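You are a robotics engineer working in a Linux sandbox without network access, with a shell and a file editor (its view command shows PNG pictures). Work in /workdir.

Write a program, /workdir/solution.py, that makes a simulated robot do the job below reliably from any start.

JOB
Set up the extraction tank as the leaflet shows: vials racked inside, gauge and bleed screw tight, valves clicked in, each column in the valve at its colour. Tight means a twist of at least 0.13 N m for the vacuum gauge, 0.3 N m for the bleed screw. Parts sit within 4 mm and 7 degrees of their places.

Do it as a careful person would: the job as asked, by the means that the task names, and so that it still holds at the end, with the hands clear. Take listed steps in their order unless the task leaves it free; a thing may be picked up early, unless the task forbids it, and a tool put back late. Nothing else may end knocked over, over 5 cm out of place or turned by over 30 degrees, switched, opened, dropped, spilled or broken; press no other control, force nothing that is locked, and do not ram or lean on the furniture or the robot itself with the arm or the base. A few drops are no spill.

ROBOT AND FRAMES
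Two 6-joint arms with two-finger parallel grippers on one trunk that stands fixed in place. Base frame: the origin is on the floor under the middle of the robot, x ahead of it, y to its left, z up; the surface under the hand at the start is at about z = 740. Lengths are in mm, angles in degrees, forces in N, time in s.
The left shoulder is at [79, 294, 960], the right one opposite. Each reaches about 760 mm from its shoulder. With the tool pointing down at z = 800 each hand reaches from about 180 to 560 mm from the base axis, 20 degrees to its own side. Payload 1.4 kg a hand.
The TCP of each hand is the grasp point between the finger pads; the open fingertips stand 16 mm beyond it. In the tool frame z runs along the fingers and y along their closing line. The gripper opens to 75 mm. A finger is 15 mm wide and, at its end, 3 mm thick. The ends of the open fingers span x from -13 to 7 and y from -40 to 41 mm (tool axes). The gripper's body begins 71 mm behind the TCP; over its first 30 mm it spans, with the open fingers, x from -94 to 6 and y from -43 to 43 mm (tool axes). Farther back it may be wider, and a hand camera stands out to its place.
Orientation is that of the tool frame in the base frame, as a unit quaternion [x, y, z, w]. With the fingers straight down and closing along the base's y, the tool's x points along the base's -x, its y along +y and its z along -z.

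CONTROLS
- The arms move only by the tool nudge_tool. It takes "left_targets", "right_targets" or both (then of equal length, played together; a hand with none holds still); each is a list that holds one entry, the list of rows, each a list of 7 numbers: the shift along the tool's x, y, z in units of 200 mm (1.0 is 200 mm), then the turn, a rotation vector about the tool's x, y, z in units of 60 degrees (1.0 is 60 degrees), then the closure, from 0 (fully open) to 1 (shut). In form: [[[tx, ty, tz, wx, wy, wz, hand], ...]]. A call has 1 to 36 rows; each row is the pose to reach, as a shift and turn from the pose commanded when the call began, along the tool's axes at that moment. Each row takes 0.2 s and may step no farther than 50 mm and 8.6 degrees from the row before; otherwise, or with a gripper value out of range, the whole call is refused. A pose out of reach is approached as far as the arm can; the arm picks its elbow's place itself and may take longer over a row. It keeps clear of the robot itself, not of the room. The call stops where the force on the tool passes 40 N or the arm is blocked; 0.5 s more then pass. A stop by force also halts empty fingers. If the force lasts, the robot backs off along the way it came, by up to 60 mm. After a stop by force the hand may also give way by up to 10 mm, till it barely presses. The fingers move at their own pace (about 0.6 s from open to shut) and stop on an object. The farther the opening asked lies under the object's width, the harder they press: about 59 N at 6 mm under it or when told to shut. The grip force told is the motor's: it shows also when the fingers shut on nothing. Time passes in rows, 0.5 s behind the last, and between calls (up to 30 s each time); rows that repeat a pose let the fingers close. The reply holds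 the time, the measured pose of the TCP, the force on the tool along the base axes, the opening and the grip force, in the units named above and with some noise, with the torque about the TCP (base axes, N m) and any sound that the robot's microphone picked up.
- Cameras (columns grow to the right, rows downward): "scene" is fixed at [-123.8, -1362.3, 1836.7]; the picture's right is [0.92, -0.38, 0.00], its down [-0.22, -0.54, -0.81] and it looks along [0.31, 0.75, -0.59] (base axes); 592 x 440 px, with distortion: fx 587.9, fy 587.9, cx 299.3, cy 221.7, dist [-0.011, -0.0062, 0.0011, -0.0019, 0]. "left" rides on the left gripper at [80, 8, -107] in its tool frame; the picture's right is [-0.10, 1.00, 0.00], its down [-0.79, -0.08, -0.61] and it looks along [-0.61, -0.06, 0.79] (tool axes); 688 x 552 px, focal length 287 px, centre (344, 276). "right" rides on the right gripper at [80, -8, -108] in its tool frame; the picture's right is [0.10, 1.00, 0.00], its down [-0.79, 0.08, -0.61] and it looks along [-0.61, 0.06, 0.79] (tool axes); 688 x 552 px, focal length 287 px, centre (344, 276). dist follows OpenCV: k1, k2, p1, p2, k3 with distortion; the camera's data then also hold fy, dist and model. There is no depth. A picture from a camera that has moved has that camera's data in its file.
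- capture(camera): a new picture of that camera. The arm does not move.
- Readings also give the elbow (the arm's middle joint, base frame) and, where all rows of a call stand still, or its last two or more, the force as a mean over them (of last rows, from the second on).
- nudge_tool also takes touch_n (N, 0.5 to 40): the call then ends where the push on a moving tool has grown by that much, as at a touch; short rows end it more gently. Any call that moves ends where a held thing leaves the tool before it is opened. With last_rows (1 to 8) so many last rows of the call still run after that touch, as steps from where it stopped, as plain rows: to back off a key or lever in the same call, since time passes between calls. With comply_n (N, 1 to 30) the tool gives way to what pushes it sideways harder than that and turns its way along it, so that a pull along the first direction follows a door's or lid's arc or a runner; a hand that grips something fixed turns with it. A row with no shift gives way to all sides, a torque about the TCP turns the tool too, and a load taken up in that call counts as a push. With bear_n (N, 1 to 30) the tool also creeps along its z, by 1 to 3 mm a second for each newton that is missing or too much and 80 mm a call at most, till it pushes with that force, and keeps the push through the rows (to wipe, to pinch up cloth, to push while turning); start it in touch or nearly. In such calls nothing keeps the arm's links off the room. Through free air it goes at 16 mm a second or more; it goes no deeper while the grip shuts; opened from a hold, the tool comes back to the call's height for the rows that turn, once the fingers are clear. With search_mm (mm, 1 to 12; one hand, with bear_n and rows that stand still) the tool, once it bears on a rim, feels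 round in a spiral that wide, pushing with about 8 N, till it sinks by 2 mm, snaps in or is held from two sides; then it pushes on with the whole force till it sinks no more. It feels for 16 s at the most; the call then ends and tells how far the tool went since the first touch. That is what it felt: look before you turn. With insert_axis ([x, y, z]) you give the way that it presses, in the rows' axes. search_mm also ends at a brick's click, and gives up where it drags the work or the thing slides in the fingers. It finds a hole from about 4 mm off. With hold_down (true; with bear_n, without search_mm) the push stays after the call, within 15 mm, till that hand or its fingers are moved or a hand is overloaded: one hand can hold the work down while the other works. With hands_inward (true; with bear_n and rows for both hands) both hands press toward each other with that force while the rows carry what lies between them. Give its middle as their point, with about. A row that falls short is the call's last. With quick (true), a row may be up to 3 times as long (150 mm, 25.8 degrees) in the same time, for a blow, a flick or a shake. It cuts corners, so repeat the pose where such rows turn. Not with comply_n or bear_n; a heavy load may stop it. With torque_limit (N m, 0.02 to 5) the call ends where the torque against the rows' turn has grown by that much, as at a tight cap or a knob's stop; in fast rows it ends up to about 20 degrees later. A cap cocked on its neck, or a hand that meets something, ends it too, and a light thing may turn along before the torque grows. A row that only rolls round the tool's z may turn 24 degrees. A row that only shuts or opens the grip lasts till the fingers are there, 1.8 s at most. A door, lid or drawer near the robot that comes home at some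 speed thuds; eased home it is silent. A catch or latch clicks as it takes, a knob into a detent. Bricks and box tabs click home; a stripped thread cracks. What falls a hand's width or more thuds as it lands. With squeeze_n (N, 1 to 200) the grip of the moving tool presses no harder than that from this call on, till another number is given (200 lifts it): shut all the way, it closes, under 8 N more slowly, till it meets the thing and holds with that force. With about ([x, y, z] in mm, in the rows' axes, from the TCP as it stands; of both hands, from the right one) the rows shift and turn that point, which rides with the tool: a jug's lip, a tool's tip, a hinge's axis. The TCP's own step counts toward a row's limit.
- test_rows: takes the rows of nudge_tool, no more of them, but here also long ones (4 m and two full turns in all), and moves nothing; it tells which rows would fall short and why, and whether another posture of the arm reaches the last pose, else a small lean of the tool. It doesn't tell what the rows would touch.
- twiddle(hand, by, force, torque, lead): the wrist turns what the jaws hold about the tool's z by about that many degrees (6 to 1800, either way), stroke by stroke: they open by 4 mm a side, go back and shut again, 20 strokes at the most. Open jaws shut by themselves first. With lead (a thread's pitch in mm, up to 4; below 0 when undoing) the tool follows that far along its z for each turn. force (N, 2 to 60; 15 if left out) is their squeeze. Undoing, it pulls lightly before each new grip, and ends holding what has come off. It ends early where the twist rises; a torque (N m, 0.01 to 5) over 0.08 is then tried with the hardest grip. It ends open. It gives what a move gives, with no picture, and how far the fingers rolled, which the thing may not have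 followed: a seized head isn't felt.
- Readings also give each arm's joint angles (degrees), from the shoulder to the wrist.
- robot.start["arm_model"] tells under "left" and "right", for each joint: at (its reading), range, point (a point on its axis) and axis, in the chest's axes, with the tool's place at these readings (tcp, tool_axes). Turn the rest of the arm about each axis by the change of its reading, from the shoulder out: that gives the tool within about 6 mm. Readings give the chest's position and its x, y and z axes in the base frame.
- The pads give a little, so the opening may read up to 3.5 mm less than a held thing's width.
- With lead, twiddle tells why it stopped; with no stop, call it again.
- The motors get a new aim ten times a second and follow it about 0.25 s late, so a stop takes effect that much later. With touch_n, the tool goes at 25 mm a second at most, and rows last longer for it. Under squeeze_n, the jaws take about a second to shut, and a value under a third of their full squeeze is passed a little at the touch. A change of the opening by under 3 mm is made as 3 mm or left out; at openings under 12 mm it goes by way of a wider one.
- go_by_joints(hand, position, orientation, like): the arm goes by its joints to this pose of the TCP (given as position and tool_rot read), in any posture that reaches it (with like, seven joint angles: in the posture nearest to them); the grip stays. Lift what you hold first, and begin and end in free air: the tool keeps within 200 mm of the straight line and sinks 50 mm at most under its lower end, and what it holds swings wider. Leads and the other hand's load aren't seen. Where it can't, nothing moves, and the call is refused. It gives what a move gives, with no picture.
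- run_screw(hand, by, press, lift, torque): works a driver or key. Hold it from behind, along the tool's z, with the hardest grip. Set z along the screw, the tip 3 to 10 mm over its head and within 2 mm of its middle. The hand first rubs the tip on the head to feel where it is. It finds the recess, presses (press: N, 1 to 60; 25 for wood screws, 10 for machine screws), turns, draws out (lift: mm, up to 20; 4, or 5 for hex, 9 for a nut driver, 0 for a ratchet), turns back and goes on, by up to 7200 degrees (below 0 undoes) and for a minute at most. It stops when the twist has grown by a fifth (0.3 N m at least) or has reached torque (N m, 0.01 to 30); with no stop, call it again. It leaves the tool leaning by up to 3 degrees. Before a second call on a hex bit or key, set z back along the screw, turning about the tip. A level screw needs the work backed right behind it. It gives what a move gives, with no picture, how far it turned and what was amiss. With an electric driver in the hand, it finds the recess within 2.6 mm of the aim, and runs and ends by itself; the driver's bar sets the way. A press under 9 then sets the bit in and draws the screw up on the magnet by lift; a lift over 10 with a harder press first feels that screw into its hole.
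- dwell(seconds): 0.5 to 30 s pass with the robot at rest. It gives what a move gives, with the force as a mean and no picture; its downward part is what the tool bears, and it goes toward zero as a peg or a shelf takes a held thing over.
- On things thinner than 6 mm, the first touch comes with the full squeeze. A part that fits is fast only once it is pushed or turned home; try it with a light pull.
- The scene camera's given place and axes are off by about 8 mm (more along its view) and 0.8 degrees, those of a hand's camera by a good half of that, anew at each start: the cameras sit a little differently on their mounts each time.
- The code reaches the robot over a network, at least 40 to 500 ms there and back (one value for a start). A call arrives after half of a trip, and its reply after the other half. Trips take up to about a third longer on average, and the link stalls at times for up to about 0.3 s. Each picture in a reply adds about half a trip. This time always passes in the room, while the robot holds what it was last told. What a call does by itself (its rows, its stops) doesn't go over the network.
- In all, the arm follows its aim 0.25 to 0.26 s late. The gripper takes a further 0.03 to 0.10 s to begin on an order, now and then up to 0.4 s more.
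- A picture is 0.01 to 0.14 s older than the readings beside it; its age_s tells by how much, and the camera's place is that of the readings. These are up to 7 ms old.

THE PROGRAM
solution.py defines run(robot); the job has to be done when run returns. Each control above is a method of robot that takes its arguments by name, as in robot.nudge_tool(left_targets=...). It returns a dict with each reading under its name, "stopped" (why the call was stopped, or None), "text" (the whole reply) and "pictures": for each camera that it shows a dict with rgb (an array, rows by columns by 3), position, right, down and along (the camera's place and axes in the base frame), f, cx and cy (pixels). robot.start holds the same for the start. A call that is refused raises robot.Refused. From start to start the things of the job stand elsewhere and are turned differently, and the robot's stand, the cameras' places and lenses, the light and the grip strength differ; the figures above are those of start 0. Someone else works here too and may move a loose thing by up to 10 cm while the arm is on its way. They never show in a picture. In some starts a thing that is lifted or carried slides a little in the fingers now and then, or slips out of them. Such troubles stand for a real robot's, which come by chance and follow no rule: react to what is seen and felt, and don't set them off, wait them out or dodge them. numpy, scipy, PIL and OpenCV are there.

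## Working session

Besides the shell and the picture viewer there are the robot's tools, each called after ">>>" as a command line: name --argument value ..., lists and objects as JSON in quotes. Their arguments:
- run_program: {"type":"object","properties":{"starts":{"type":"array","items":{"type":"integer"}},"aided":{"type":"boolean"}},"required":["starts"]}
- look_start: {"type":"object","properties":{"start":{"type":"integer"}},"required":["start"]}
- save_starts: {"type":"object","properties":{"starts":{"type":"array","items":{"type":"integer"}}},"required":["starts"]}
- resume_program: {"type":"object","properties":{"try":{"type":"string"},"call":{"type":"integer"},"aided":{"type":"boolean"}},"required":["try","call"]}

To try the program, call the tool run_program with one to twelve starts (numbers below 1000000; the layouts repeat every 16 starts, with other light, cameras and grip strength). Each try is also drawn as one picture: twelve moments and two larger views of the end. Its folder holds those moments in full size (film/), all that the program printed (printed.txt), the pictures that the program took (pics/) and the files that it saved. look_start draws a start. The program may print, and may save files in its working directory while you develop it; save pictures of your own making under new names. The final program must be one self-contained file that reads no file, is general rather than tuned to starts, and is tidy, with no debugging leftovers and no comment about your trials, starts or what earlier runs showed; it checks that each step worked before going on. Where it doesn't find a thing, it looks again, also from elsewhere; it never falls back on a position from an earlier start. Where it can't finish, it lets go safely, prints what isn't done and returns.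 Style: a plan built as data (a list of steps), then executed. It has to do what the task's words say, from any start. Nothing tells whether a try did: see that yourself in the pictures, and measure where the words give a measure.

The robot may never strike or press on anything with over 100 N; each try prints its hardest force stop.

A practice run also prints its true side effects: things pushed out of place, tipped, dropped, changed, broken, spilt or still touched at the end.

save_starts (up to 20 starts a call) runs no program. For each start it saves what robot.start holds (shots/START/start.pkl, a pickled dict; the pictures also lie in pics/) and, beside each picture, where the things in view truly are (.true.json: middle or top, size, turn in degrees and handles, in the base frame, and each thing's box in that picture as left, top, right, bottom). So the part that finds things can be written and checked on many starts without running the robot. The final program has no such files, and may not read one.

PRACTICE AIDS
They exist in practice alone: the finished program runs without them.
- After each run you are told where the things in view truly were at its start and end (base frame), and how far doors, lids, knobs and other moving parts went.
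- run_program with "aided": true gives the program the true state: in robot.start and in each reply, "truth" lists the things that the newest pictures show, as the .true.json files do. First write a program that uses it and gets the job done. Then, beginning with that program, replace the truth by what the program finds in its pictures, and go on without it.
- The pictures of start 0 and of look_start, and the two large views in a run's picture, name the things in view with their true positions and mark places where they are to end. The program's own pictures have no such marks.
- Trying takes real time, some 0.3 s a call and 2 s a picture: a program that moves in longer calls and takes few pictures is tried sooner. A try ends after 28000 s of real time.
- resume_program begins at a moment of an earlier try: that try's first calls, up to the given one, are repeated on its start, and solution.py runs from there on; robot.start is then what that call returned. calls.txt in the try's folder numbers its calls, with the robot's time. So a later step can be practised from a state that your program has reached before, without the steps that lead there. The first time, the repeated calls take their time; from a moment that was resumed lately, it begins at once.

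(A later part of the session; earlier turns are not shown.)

View /workdir/v/a.png

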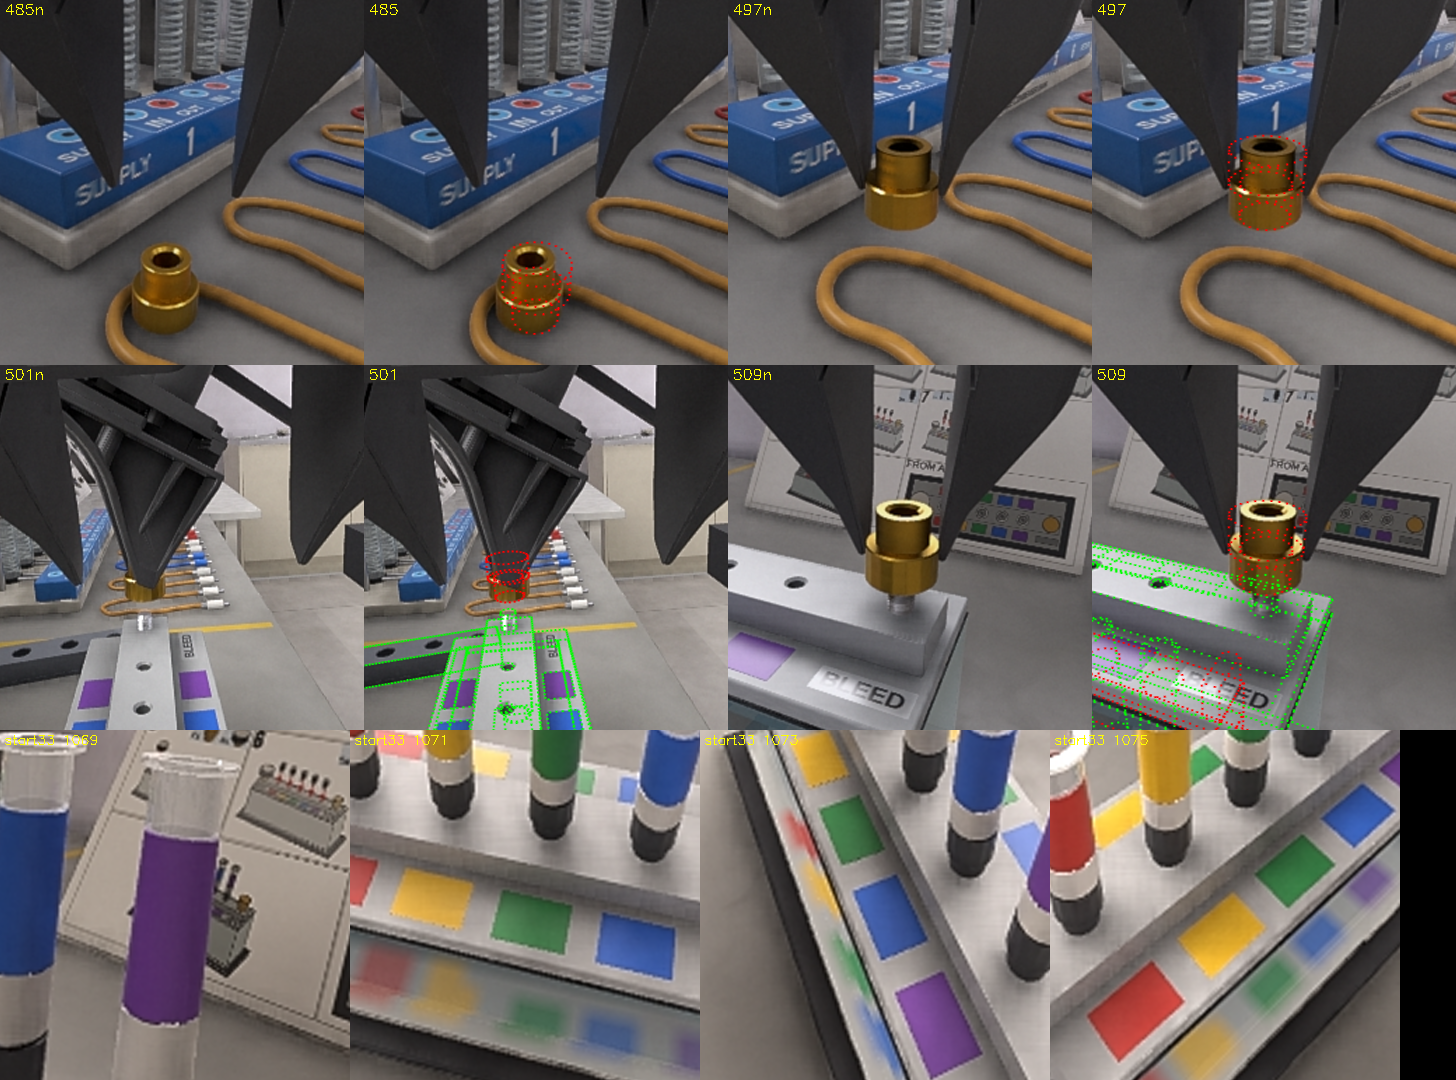

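```bash
cd /workdir; wc -l src/*.py; ls runs | tail -30
```

```text
   306 src/a_motion.py
   183 src/b_shapes.py
   505 src/c_sight.py
   260 src/d_search.py
   178 src/e_room.py
   348 src/f_eyes.py
   212 src/g_grips.py
   538 src/h_hands.py
   194 src/i_job.py
  2724 total
011_start3
011_start4
012_start1
012_start14
012_start2
012_start9
013_start16
013_start17
013_start18
013_start19
013_start20
013_start21
013_start22
013_start24
013_start25
013_start26
013_start30
013_start31
014_start23
014_start27
014_start28
014_start29
014_start32
014_start33
014_start34
014_start36
014_start37
014_start41
014_start42
014_start47
```

```bash
cd /workdir; cat src/a_motion.py src/b_shapes.py
```

```text
import re
from collections import namedtuple
from functools import cached_property, lru_cache
from itertools import product

import cv2
import numpy as np
from scipy.spatial.transform import Rotation

UP = np.array([0.0, 0.0, 1.0])
BENCH = 740.0
JOINTS = [0, 1, 3, 4, 5, 6]
SPRINGS = np.array([80.0, 80.0, 80.0, 10.0, 10.0, 10.0])     # N m per radian
DEAD_BAND = np.radians([0.43, 0.86, 0.6, 0.6, 0.4, 0.52])    # first guess, refined while moving
BACKLASH = np.radians([0.15, 0.06, 0.0, 0.05, 0.08, 0.06])
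LINK_MASSES = [1.5, 1.0, 0.45, 0.4, 0.7]
FULL_OPENING = 75.0


class Trouble(Exception):
    """A step did not work as it should."""


# ---------------------------------------------------------------- geometry

def unit(v):
    v = np.asarray(v, float)
    return v / np.maximum(np.linalg.norm(v, axis=-1, keepdims=True), 1e-12)


def norm(v):
    return float(np.linalg.norm(v))


def cross(a, b):
    return np.array([a[1] * b[2] - a[2] * b[1], a[2] * b[0] - a[0] * b[2], a[0] * b[1] - a[1] * b[0]])


def angle_about(axis, a, b):
    """The turn in radians about a unit axis that takes a toward b."""
    return np.arctan2(axis @ cross(a, b), a @ b - (a @ axis) * (b @ axis))


def turn(v):
    return cv2.Rodrigues(np.asarray(v, float))[0]


def turn_of(R):
    return Rotation.from_matrix(R).as_rotvec()


def frame(p=(0, 0, 0), R=np.eye(3)):
    T = np.eye(4)
    T[:3, :3], T[:3, 3] = R, p
    return T


def inverse(T):
    return frame(-T[:3, :3].T @ T[:3, 3], T[:3, :3].T)


def apply(T, points):
    return np.asarray(points, float) @ T[:3, :3].T + T[:3, 3]


def shifted(T, d):
    return frame(T[:3, 3] + d, T[:3, :3])


def blend(A, B, s):
    return frame(A[:3, 3] + s * (B[:3, 3] - A[:3, 3]),
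                 turn(s * turn_of(B[:3, :3] @ A[:3, :3].T)) @ A[:3, :3])


def gap(A, B):
    """Distance in mm and angle in degrees between two frames."""
    return norm(A[:3, 3] - B[:3, 3]), np.degrees(norm(turn_of(A[:3, :3] @ B[:3, :3].T)))


def spin(degrees):
    return turn([0, 0, np.radians(degrees)])


def heading(v):
    return float(np.degrees(np.arctan2(v[1], v[0])))


def wrap(degrees, period=360.0):
    return (degrees + period / 2) % period - period / 2


def tool(p, yaw=0.0, pitch=0.0):
    """Tool frame that faces along yaw; pitch 0 points down, 90 points level. The pads stay upright."""
    return frame(p, spin(yaw) @ turn([0, -np.radians(pitch), 0]) @ np.diag([-1.0, 1.0, -1.0]))


# ---------------------------------------------------------------- arms

class Chain:
    """Kinematics of one arm."""

    def __init__(self, model, chest):
        self.at = np.radians(np.array(model["at"])[JOINTS])
        self.low, self.high = np.radians(np.array(model["range"])[JOINTS]).T
        self.points = np.array(model["point"])[JOINTS] + chest
        self.axes = unit(np.array(model["axis"])[JOINTS])
        axes = Rotation.from_matrix(np.array(model["tool_axes"]).T).as_matrix()
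        self.home = frame(np.array(model["tcp"]) + chest, axes)
        self.home_wrist = self.points[4] + self.axes[4] * (self.axes[4] @ (self.points[5] - self.points[4]))
        self.wrist = apply(inverse(self.home), self.home_wrist)
        self.low[2] = self.at[2] - angle_about(self.axes[1], *np.diff(self.points[1:4], axis=0))    # elbow straight

    def forward(self, q):
        """The tool frame, and a point on and the direction of each joint's axis."""
        R, t = np.eye(3), np.zeros(3)
        points, axes = np.empty((6, 3)), np.empty((6, 3))
        for j in range(6):
            points[j], axes[j] = R @ self.points[j] + t, R @ self.axes[j]
            R = R @ turn(self.axes[j] * (q[j] - self.at[j]))
            t = points[j] - R @ self.points[j]
        return frame(t, R) @ self.home, points, axes

    def jacobian(self, q):
        T, points, axes = self.forward(q)
        return np.vstack([np.cross(axes, T[:3, 3] - points).T, axes.T])

    def solve(self, T):
        """Joint angles with the elbow up for a tool frame, whatever their ranges; None if it is too far."""
        (post, shoulder, elbow, knee), (pan, pitch, _, _, bend, roll) = self.points[:4], self.axes
        wrist = apply(T, self.wrist)
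        first = angle_about(pan, self.home_wrist - post, wrist - post)
        back = turn(-first * pan)
        R, wrist = back @ T[:3, :3] @ self.home[:3, :3].T, post + back @ (wrist - post)
        fifth = np.arccos(np.clip(pitch @ R @ roll * np.sign(pitch @ cross(roll, bend)), -1, 1)) - self.at[4]
        total = angle_about(pitch, turn(fifth * bend) @ roll, R @ roll)
        sixth = angle_about(roll, pitch, (turn(total * pitch) @ turn(fifth * bend)).T @ R @ pitch)
        span = wrist - turn(total * pitch) @ (self.home_wrist - knee) - shoulder
        upper, lower = elbow - shoulder, knee - elbow
        cosine = (span @ span - upper @ upper - lower @ lower) / (2 * norm(upper) * norm(lower))
        if abs(cosine) > 1:
            return None
        third = np.arccos(cosine) + self.low[2] - self.at[2]
        second = angle_about(pitch, upper + turn(third * pitch) @ lower, span)
        return wrap(self.at + [first, second, third, total - second - third, fifth, sixth], 2 * np.pi)

    def strength(self, q):
        """How many newtons the arm can bear down with before a joint yields too far."""
        return float((0.19 * SPRINGS / np.maximum(1e-3 * np.abs(self.jacobian(q)[2]), 1e-6)).min())

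    def weight_torques(self, q):
        T, points, axes = self.forward(q)
        centres = np.array([(points[1] + points[2]) / 2, (points[2] + points[3]) / 2,
                            (points[3] + points[4]) / 2, points[4], points[5] + 30 * T[:3, 2]])
        moments = np.array(LINK_MASSES)[:, None] * centres
        torques = np.zeros(6)
        for j in range(1, 6):
            lever = moments[j - 1:].sum(0) - sum(LINK_MASSES[j - 1:]) * points[j]
            torques[j] = -9.81e-3 * (lever[1] * axes[j, 0] - lever[0] * axes[j, 1])
        return torques


class Drive:
    """Moves one arm by joint paths and makes up for its soft, sticky joints."""

    def __init__(self, name, start):
        self.name = name
        self.chain = Chain(start["arm_model"][name], np.array([0.0, 0.0, round(start["chest position"][2])]))
        self.closure = max(0.0, 1 - start[name + "_opening"] / FULL_OPENING)
        self.q = None
        self.read(start)
        self.lag = np.stack([np.zeros(6), DEAD_BAND], 1)          # per joint: bias and half dead band
        self.lag_cov = np.array([np.diag([0.01 ** 2, (0.4 * w) ** 2]) for w in DEAD_BAND])
        self.anchor()

    def read(self, reply):
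        name = self.name
        self.told = frame(reply[name + "_position"], Rotation.from_quat(reply[name + "_tool_rot"]).as_matrix())
        rough = np.radians(np.array(reply[name + "_joint angles"])[JOINTS])
        T = self.chain.forward(rough)[0]
        J = self.chain.jacobian(rough) * np.array([10, 10, 10, 1e3, 1e3, 1e3])[:, None]
        error = np.r_[10 * (self.told[:3, 3] - T[:3, 3]), 1e3 * turn_of(self.told[:3, :3] @ T[:3, :3].T)]
        self.motors = rough + np.linalg.solve(J.T @ J + 1e6 * np.eye(6), J.T @ error)
        self.trail(self.motors if self.q is None else self.q)
        self.opening = reply[name + "_opening"]
        self.grip_force = reply[name + "_grip_force"]
        self.force = np.array(reply[name + "_contact_force"])
        self.torque = np.array(reply[name + "_ft_torque"])

    def trail(self, before):
        """The joints stay where they were before, as far as the gears' backlash lets them."""
        self.q = np.clip(before, self.motors - BACKLASH, self.motors + BACKLASH)

    def anchor(self):
        """Takes the command to be where the arm is, after a call that moved it by itself."""
        self.aim = self.motors.copy()
        self.way = np.zeros(6)
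        self.lag[:, 0] = 0
        self.unsettle(0.015)

    def unsettle(self, radians):
        self.lag_cov[:, 0, 0] += radians ** 2

    def aims(self, path, wrench=None):
        """Commanded joint angles that make the arm follow a path while it pushes with a wrench."""
        out, way, mark = [], self.way.copy(), self.q.copy()
        for k, q in enumerate(path):
            moving = np.abs(q - mark) > np.radians(0.04)
            way[moving] = np.sign(q - mark)[moving]
            mark[moving] = q[moving]
            aim = q + self.lag[:, 0] + self.lag[:, 1] * way
            if wrench is not None:
                aim = aim + self.chain.jacobian(q).T @ (wrench[k] * [1e-3, 1e-3, 1e-3, 1, 1, 1]) / SPRINGS
            out.append(np.clip(aim, self.chain.low + 0.004, self.chain.high - 0.004))
        return out, way

    def learn(self, before):
        """Updates the friction model from where a move through free air has ended."""
        travel = np.abs(self.q - before).max()
        for j in range(6):
            P = self.lag_cov[j] + np.diag([(0.0012 + 0.012 * min(travel, 1.0)) ** 2, 0.0003 ** 2])
            h = np.array([1.0, self.way[j]])
            gain = P @ h / (h @ P @ h + 0.0006 ** 2)
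            self.lag[j] += gain * (self.aim[j] - self.q[j] - h @ self.lag[j])
            self.lag[j, 1] = np.clip(self.lag[j, 1], 0.2 * DEAD_BAND[j], 2.5 * DEAD_BAND[j])
            self.lag_cov[j] = P - np.outer(gain, h @ P)

    def fits_rows(self, a, b, count):
        """Whether a number of rows will do to get from one commanded posture to another."""
        frames = [self.chain.forward(a + (b - a) * k / count)[0] for k in range(count + 1)]
        return all(mm < 44 and degrees < 7.6 for mm, degrees in map(gap, frames, frames[1:]))

    def batch(self, aims):
        """How many of some commanded postures fit into one call, whose turn has to stay under half a circle."""
        turns = 60 * np.array(self.rows(aims[:36]))[:, 3:6]
        steps = np.linalg.norm(np.diff(turns, axis=0, prepend=0), axis=1)
        return int(np.argmax(np.r_[(np.linalg.norm(turns, axis=1) > 150) | (steps > 8.4), True]))

    def rows(self, aims):
        origin = inverse(self.chain.forward(self.aim)[0])
        frames = [origin @ self.chain.forward(aim)[0] for aim in aims]
        return [[float(v) for v in np.r_[T[:3, 3] / 200, np.degrees(turn_of(T[:3, :3])) / 60, self.closure]] for T in frames]


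class Body:
    """Both arms, and the calls that move them."""

    def __init__(self, robot):
        self.robot = robot
        self.drives = {name: Drive(name, robot.start) for name in ("left", "right")}
        self.snaps = 0                            # how often something has been heard to snap in
        self.stop = ""                            # why the last call was stopped

    def take(self, reply):
        for drive in self.drives.values():
            drive.read(reply)
        self.stop = reply["stopped"] or ""
        self.snaps += any(line.startswith("heard") and ("snap" in line or "click" in line) for line in reply["text"].splitlines())
        return reply

    def readings(self):
        return {name: (drive.q, drive.opening) for name, drive in self.drives.items()}

    def send(self, aims, **options):
        """Plays commanded joint paths of equal length; says whether they ran to their end."""
        drives = [self.drives[name] for name in aims]
        rows = {drive.name: [] for drive in drives}
        last = {drive.name: drive.aim for drive in drives}
        for k in range(len(aims[drives[0].name])):
            parts = next(n for n in range(1, 999) if all(d.fits_rows(last[d.name], aims[d.name][k], n) for d in drives))
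            for name in rows:
                rows[name] += [last[name] + (aims[name][k] - last[name]) * (i + 1) / parts for i in range(parts)]
                last[name] = aims[name][k]
        while rows[drives[0].name]:
            count = min(drive.batch(rows[drive.name]) for drive in drives)
            targets = {drive.name + "_targets": [drive.rows(rows[drive.name][:count])] for drive in drives}
            reply = self.take(self.robot.nudge_tool(**targets, **options))
            short = re.search(r"out of reach.*?row (\d+)", reply["text"])
            for drive in drives:
                drive.aim = rows[drive.name][(int(short[1]) if short else count) - 1]
                del rows[drive.name][:count]
                if reply["stopped"]:
                    drive.anchor()
                elif short:
                    drive.unsettle(0.01)
            if reply["stopped"] or short:
                return False
        return True

    def follow(self, paths, wrenches=None, slop=np.inf, **options):
        """Moves along joint paths, one per arm; a miss of under slop mm is put down to the joints' friction."""
        count = max(len(path) for path in paths.values())
        aims, before = {}, {}
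        for name, path in paths.items():
            drive = self.drives[name]
            before[name] = drive.q
            aims[name], drive.way = drive.aims(path, (wrenches or {}).get(name))
            aims[name] += [aims[name][-1]] * (count - len(path))
        done = self.send(aims, **options)
        for name, path in paths.items() if done else ():
            drive, came = self.drives[name], before[name].copy()
            for q in path:
                came = np.where(np.abs(q - path[-1]) > np.radians(1), q, came)
            drive.trail(came)
            if gap(drive.told, drive.chain.forward(path[-1])[0])[0] < slop:
                drive.learn(before[name])
        return done

# ---------------------------------------------------------------- shapes

# Colours of upward faces, as multiples of the bench's colour.
TONES = {
    "black": (0.39, 0.4, 0.42), "hole": (0.18, 0.18, 0.18), "white": (1.45, 1.45, 1.47), "grey": (1.22, 1.25, 1.28),
    "floor": (1.06, 1.14, 1.13), "slate": (0.72, 0.78, 0.88), "teal": (0.53, 0.8, 0.95), "brown": (0.64, 0.42, 0.33),
    "pit": (0.33, 0.5, 0.6), "brass": (1.2, 0.93, 0.3), "red": (1.21, 0.47, 0.45), "yellow": (1.41, 1.18, 0.39), "green": (0.44, 0.96, 0.57),
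    "blue": (0.43, 0.7, 1.33), "purple": (0.81, 0.53, 1.1), "glass": None,
}
COLOURS = ["red", "yellow", "green", "blue", "purple"]
PITCH = 34.0                                      # between ports, and between the rack's holes
SLOTS = [PITCH * (k - 2) for k in range(5)]
STORES = [48.0 * (k - 2) for k in range(5)]       # holes of the strips that the small parts come in
STUD = 111.6
FACES = [(0, 1, 2), (4, 5, 6), (0, 1, 4), (2, 3, 6), (0, 2, 4), (1, 3, 5)]
SEAMS = [(a, a | bit) for a in range(8) for bit in (1, 2, 4) if not a & bit]


def brick(x, y, z, tone):
    """A box; a single number stands for a half width."""
    x, y = [(-v, v) if np.isscalar(v) else v for v in (x, y)]
    return np.array([[a, b, c] for a in x for b in y for c in z], float), tone


def rod(radius, z, tone, x=0.0):
    return np.array([x, 0.0, radius, *z]), tone


def walls(x, y, thickness, z, tone):
    return [brick(x, sorted((s * y, s * (y - thickness))), z, tone) for s in (-1, 1)] + \
           [brick(sorted((s * x, s * (x - thickness))), y - thickness, z, tone) for s in (-1, 1)]


def spaced(a, b, step):
    count = max(1, int(round(norm(b - a) / step)))
    return a + (b - a) * ((np.arange(count) + 0.5) / count)[:, None]


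class Shape:
    """A rigid thing made of six-sided bricks and of rods along its z."""

    def __init__(self, *solids, shaded_to=-np.inf):
        self.shaded_to = shaded_to                # edges under this height are lost in the thing's own shadow
        bricks = [(data, tone) for data, tone in solids if data.ndim == 2]
        rods = [(data, tone) for data, tone in solids if data.ndim == 1]
        self.corners = np.array([data for data, _ in bricks]).reshape(-1, 8, 3)
        self.rods = np.array([data for data, _ in rods]).reshape(-1, 5)
        self.opaque = np.array([TONES[tone] is not None for _, tone in bricks], bool)
        self.tones = np.array([TONES[tone] for _, tone in bricks + rods if TONES[tone]])
        a, b, c = (self.corners[:, list(k)] for k in zip(*FACES))
        normals = unit(np.cross(b - a, c - a))
        normals *= np.sign(((a - self.corners.mean(1, keepdims=True)) * normals).sum(2, keepdims=True))
        self.normals, self.offsets = normals, (normals * a).sum(2)
        ends = [self.rods[:, [0, 1, k]] + self.rods[:, [2]] * [x, y, 0]
                for k in (3, 4) for x, y in ((1, 0), (-1, 0), (0, 1), (0, -1))]
        self.extremes = np.vstack([self.corners.reshape(-1, 3)] + ends)
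        self.centre = (self.extremes.min(0) + self.extremes.max(0)) / 2
        self.half = self.extremes.max(0) - self.centre
        self.radius = np.linalg.norm(self.extremes - self.centre, axis=1).max()

    def cast(self, eye, rays):
        """For each unit ray from the eye: how far it goes, and the tone and the normal of what it hits."""
        reach, normals = [], []
        if self.opaque.any():
            faces = self.normals[self.opaque]
            slope = (rays @ faces.reshape(-1, 3).T).reshape(len(rays), -1, 6)
            t = (self.offsets[self.opaque] - faces @ eye) / np.where(np.abs(slope) < 1e-9, 1e-9, slope)
            entering = np.where(slope < 0, t, -np.inf)
            near = entering.max(2)
            reach.append(np.where((near > 0) & (near < np.where(slope >= 0, t, np.inf).min(2)), near, np.inf))
            normals.append(faces[np.arange(len(faces)), entering.argmax(2)])
        if len(self.rods):
            start, flat = eye[:2] - self.rods[:, :2], rays[:, :2]
            a, b = (flat ** 2).sum(1, keepdims=True) + 1e-12, flat @ start.T
            square = b ** 2 - a * ((start ** 2).sum(1) - self.rods[:, 2] ** 2)
            root = np.sqrt(np.maximum(square, 0))
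            caps = (self.rods[:, 3:] - eye[2]) / np.where(np.abs(rays[:, 2]) < 1e-9, 1e-9, rays[:, 2])[:, None, None]
            side = (-b - root) / a
            near, far = np.maximum(side, caps.min(2)), np.minimum((-b + root) / a, caps.max(2))
            reach.append(np.where((square > 0) & (near > 0) & (near < far), near, np.inf))
            radial = np.dstack([(start + side[..., None] * flat[:, None]) / self.rods[:, 2:3], np.zeros_like(side)])
            normals.append(np.where((side < near)[..., None], -np.sign(rays[:, 2])[:, None, None] * UP, radial))
        reach = np.hstack(reach)
        rows, first = np.arange(len(rays)), reach.argmin(1)
        return reach[rows, first], self.tones[first], np.concatenate(normals, 1)[rows, first]

    def edges(self, eye, step):
        """Points and directions of the edges and outlines that may show from the eye."""
        points, directions = [], []
        for corners, normals, offsets in zip(*(a[self.opaque] for a in (self.corners, self.normals, self.offsets))):
            facing = np.abs(corners @ normals.T - offsets)[:, normals @ eye > offsets] < 1e-3
            flat = abs(corners[1, 2] - corners[0, 2]) < 0.2
            for a, b in SEAMS:
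                if (facing[a] & facing[b]).any() and (a & b & 1 or not flat):
                    points.append(spaced(corners[a], corners[b], step))
                    directions.append(np.tile(unit(corners[b] - corners[a]), (len(points[-1]), 1)))
        for x, y, radius, low, high in self.rods:
            angles = np.linspace(0, 2 * np.pi, max(8, int(2 * np.pi * radius / step)), endpoint=False)
            ring = np.c_[np.cos(angles), np.sin(angles), 0 * angles]
            for z in ([high] if high - low < 0.2 else [low, high]):
                points.append([x, y, z] + radius * ring)
                directions.append(np.cross(UP, ring))
            away = eye[:2] - [x, y]
            if high - low > 1 and norm(away) > radius:
                for sign in (-1, 1):
                    angle = np.arctan2(away[1], away[0]) + sign * np.arccos(radius / norm(away))
                    foot = np.array([x + radius * np.cos(angle), y + radius * np.sin(angle), low])
                    points.append(spaced(foot, foot + (high - low) * UP, step))
                    directions.append(np.tile(UP, (len(points[-1]), 1)))
        points, directions = np.vstack(points), np.vstack(directions)
        return points[points[:, 2] > self.shaded_to], directions[points[:, 2] > self.shaded_to]

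    @cached_property
    def cloud(self):
        """Points on the surface, a few millimetres apart."""
        points = []
        for corners in self.corners:
            for a, b, c in FACES:
                u, v = corners[b] - corners[a], corners[c] - corners[a]
                s, t = (w.reshape(-1, 1) for w in np.meshgrid(*(np.linspace(0, 1, int(norm(w) / 8) + 2) for w in (u, v))))
                points.append(corners[a] + s * u + t * v + s * t * (corners[b | c] - corners[b] - v))
        for x, y, radius, low, high in self.rods:
            s, t = np.meshgrid(np.linspace(0, 2 * np.pi, int(0.8 * radius) + 6, endpoint=False),
                               np.linspace(low, high, int((high - low) / 8) + 2))
            points.append(np.c_[x + radius * np.cos(s.ravel()), y + radius * np.sin(s.ravel()), t.ravel()])
        points = np.vstack(points)
        return points[np.unique(np.round(points / 1.5), axis=0, return_index=True)[1]]

    def distance(self, points):
        """How far each point is from the shape at least; below zero inside."""
        x, y, z = points = np.ascontiguousarray(points.T)
        across, along, radius, low, high = self.rods.T[..., None]
        bricks = (self.normals @ points - self.offsets[..., None]).max(1, initial=-np.inf)
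        rods = np.maximum(np.sqrt((x - across) ** 2 + (y - along) ** 2) - radius, np.maximum(low - z, z - high))
        return np.vstack([bricks, rods]).min(0)


def decal(z):
    return z, z + 0.1


SHAPES = {
    "tank": Shape(brick(142, 50, (0, 7), "black"), brick(130.2, 39, (7, 12.7), "floor"),
                  *walls(130, 39, 7, (12.7, 92), "glass"), *walls(130.4, 39.2, 7.5, (92, 92.7), "black")),
    "rack": Shape(brick(121, 30, (0, 2.8), "teal"), brick(99.8, 14, (2.8, 9.2), "teal"), brick(99.8, 14, (32, 51.7), "teal"),
                  *[brick(sorted((92.4 * s, 99.8 * s)), 14, (9.2, 32), "teal") for s in (-1, 1)],
                  *[brick(sorted((92.4 * s, 99.8 * s)), 9.6, (51.7, 69.3), "teal") for s in (-1, 1)],
                  *[rod(8.3, decal(51.7), "pit", x) for x in SLOTS]),
    "lid": Shape(brick(122, 31, (0, 6), "black"), brick(130, 39, (6, 11.9), "grey"), brick(126, 15.1, (11.9, 25.6), "grey"),
                 *[brick((x - 12, x + 12), y, decal(11.9), colour)
                   for x, colour in zip(SLOTS, COLOURS) for y in ((-35, -19), (19, 35))],
                 *[rod(3.3, decal(25.6), "hole", x) for x in SLOTS],
                 *[rod(4.8, (25.6, 37), "grey", x) for x in (-STUD, STUD)], shaded_to=10),
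    "strip": Shape(brick(117.8, 16, (0, 14), "slate"), *[rod(3.8, decal(14), "hole", x) for x in STORES]),
    "tray": Shape(brick(117.8, 19, (0, 24.3), "slate")),
    "vial": Shape(rod(7.4, (0, 66), "brown"), rod(6.3, decal(66), "hole")),
    "gauge": Shape(rod(9.3, (0, 14.5), "brass"), rod(20, (14.5, 33), "black"), rod(18.2, decal(33), "white")),
    "screw": Shape(rod(9.1, (0, 13.3), "brass"), rod(13, (13.3, 26), "brass")),
    "valve": Shape(rod(3.1, (0, 10), "white"), rod(5.6, (10, 18), "black"), rod(7.2, (18, 32), "black"),
                   rod(3.8, decal(32), "hole")),
    **{colour: Shape(rod(3, (0, 10), "white"), rod(7.4, (10, 23), "white"), rod(7.4, (23, 54.5), colour),
                     rod(7.4, (54.5, 67.7), "white"), rod(9.6, (67.7, 70), "white")) for colour in COLOURS},
}

TRUNK = Shape(brick((-65, 158), 428, (780, 855), "black"), brick((-70, 10), 40, (855, 1500), "black"),
              *[brick((0, 120), (y - 55, y + 55), (855, 1030), "black") for y in (-300, 300)])

# Cuts through a finger along the tool's z: z, front x, back x, thickness.
FINGER = np.array([[16, 4, -3, 2], [13, 6.5, -6.3, 2.5], [6, 6.5, -12.5, 3.7], [-2, 6.5, -19.1, 5.2],
                   [-12, 6.5, -25.3, 6.8], [-27, 6.5, -34.8, 12.9], [-42, 6.5, -45, 19.3], [-71, 6.5, -94, 24]])


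@lru_cache(maxsize=None)
def gripper(opening, side):
    """The hand in its tool frame; side is 1 for the left hand and -1 for the right."""
    fingers = [(np.array([[cut[1 + a], sign * (opening / 2 + b * cut[3]), cut[0]]
                          for a in (0, 1) for b in (0, 1) for cut in pair]), "black")
               for sign in (-1, 1) for pair in zip(FINGER, FINGER[1:])]
    camera = apply(frame([80, 8 * side, -107.5], turn([0, np.radians(-37.7), 0])), brick((-42, 8), 15, (-27, 3), "glass")[0])
    return Shape(*fingers, brick((-94, 7), max(43, opening / 2 + 22), (-101, -71), "black"),
                 brick((-80, 2), opening / 2 + 1, (-71, -62), "black"),
                 rod(33, (-215, -101), "black", -44), (camera, "glass"), brick((-15, 70), 12, (-143, -120), "glass"))
```

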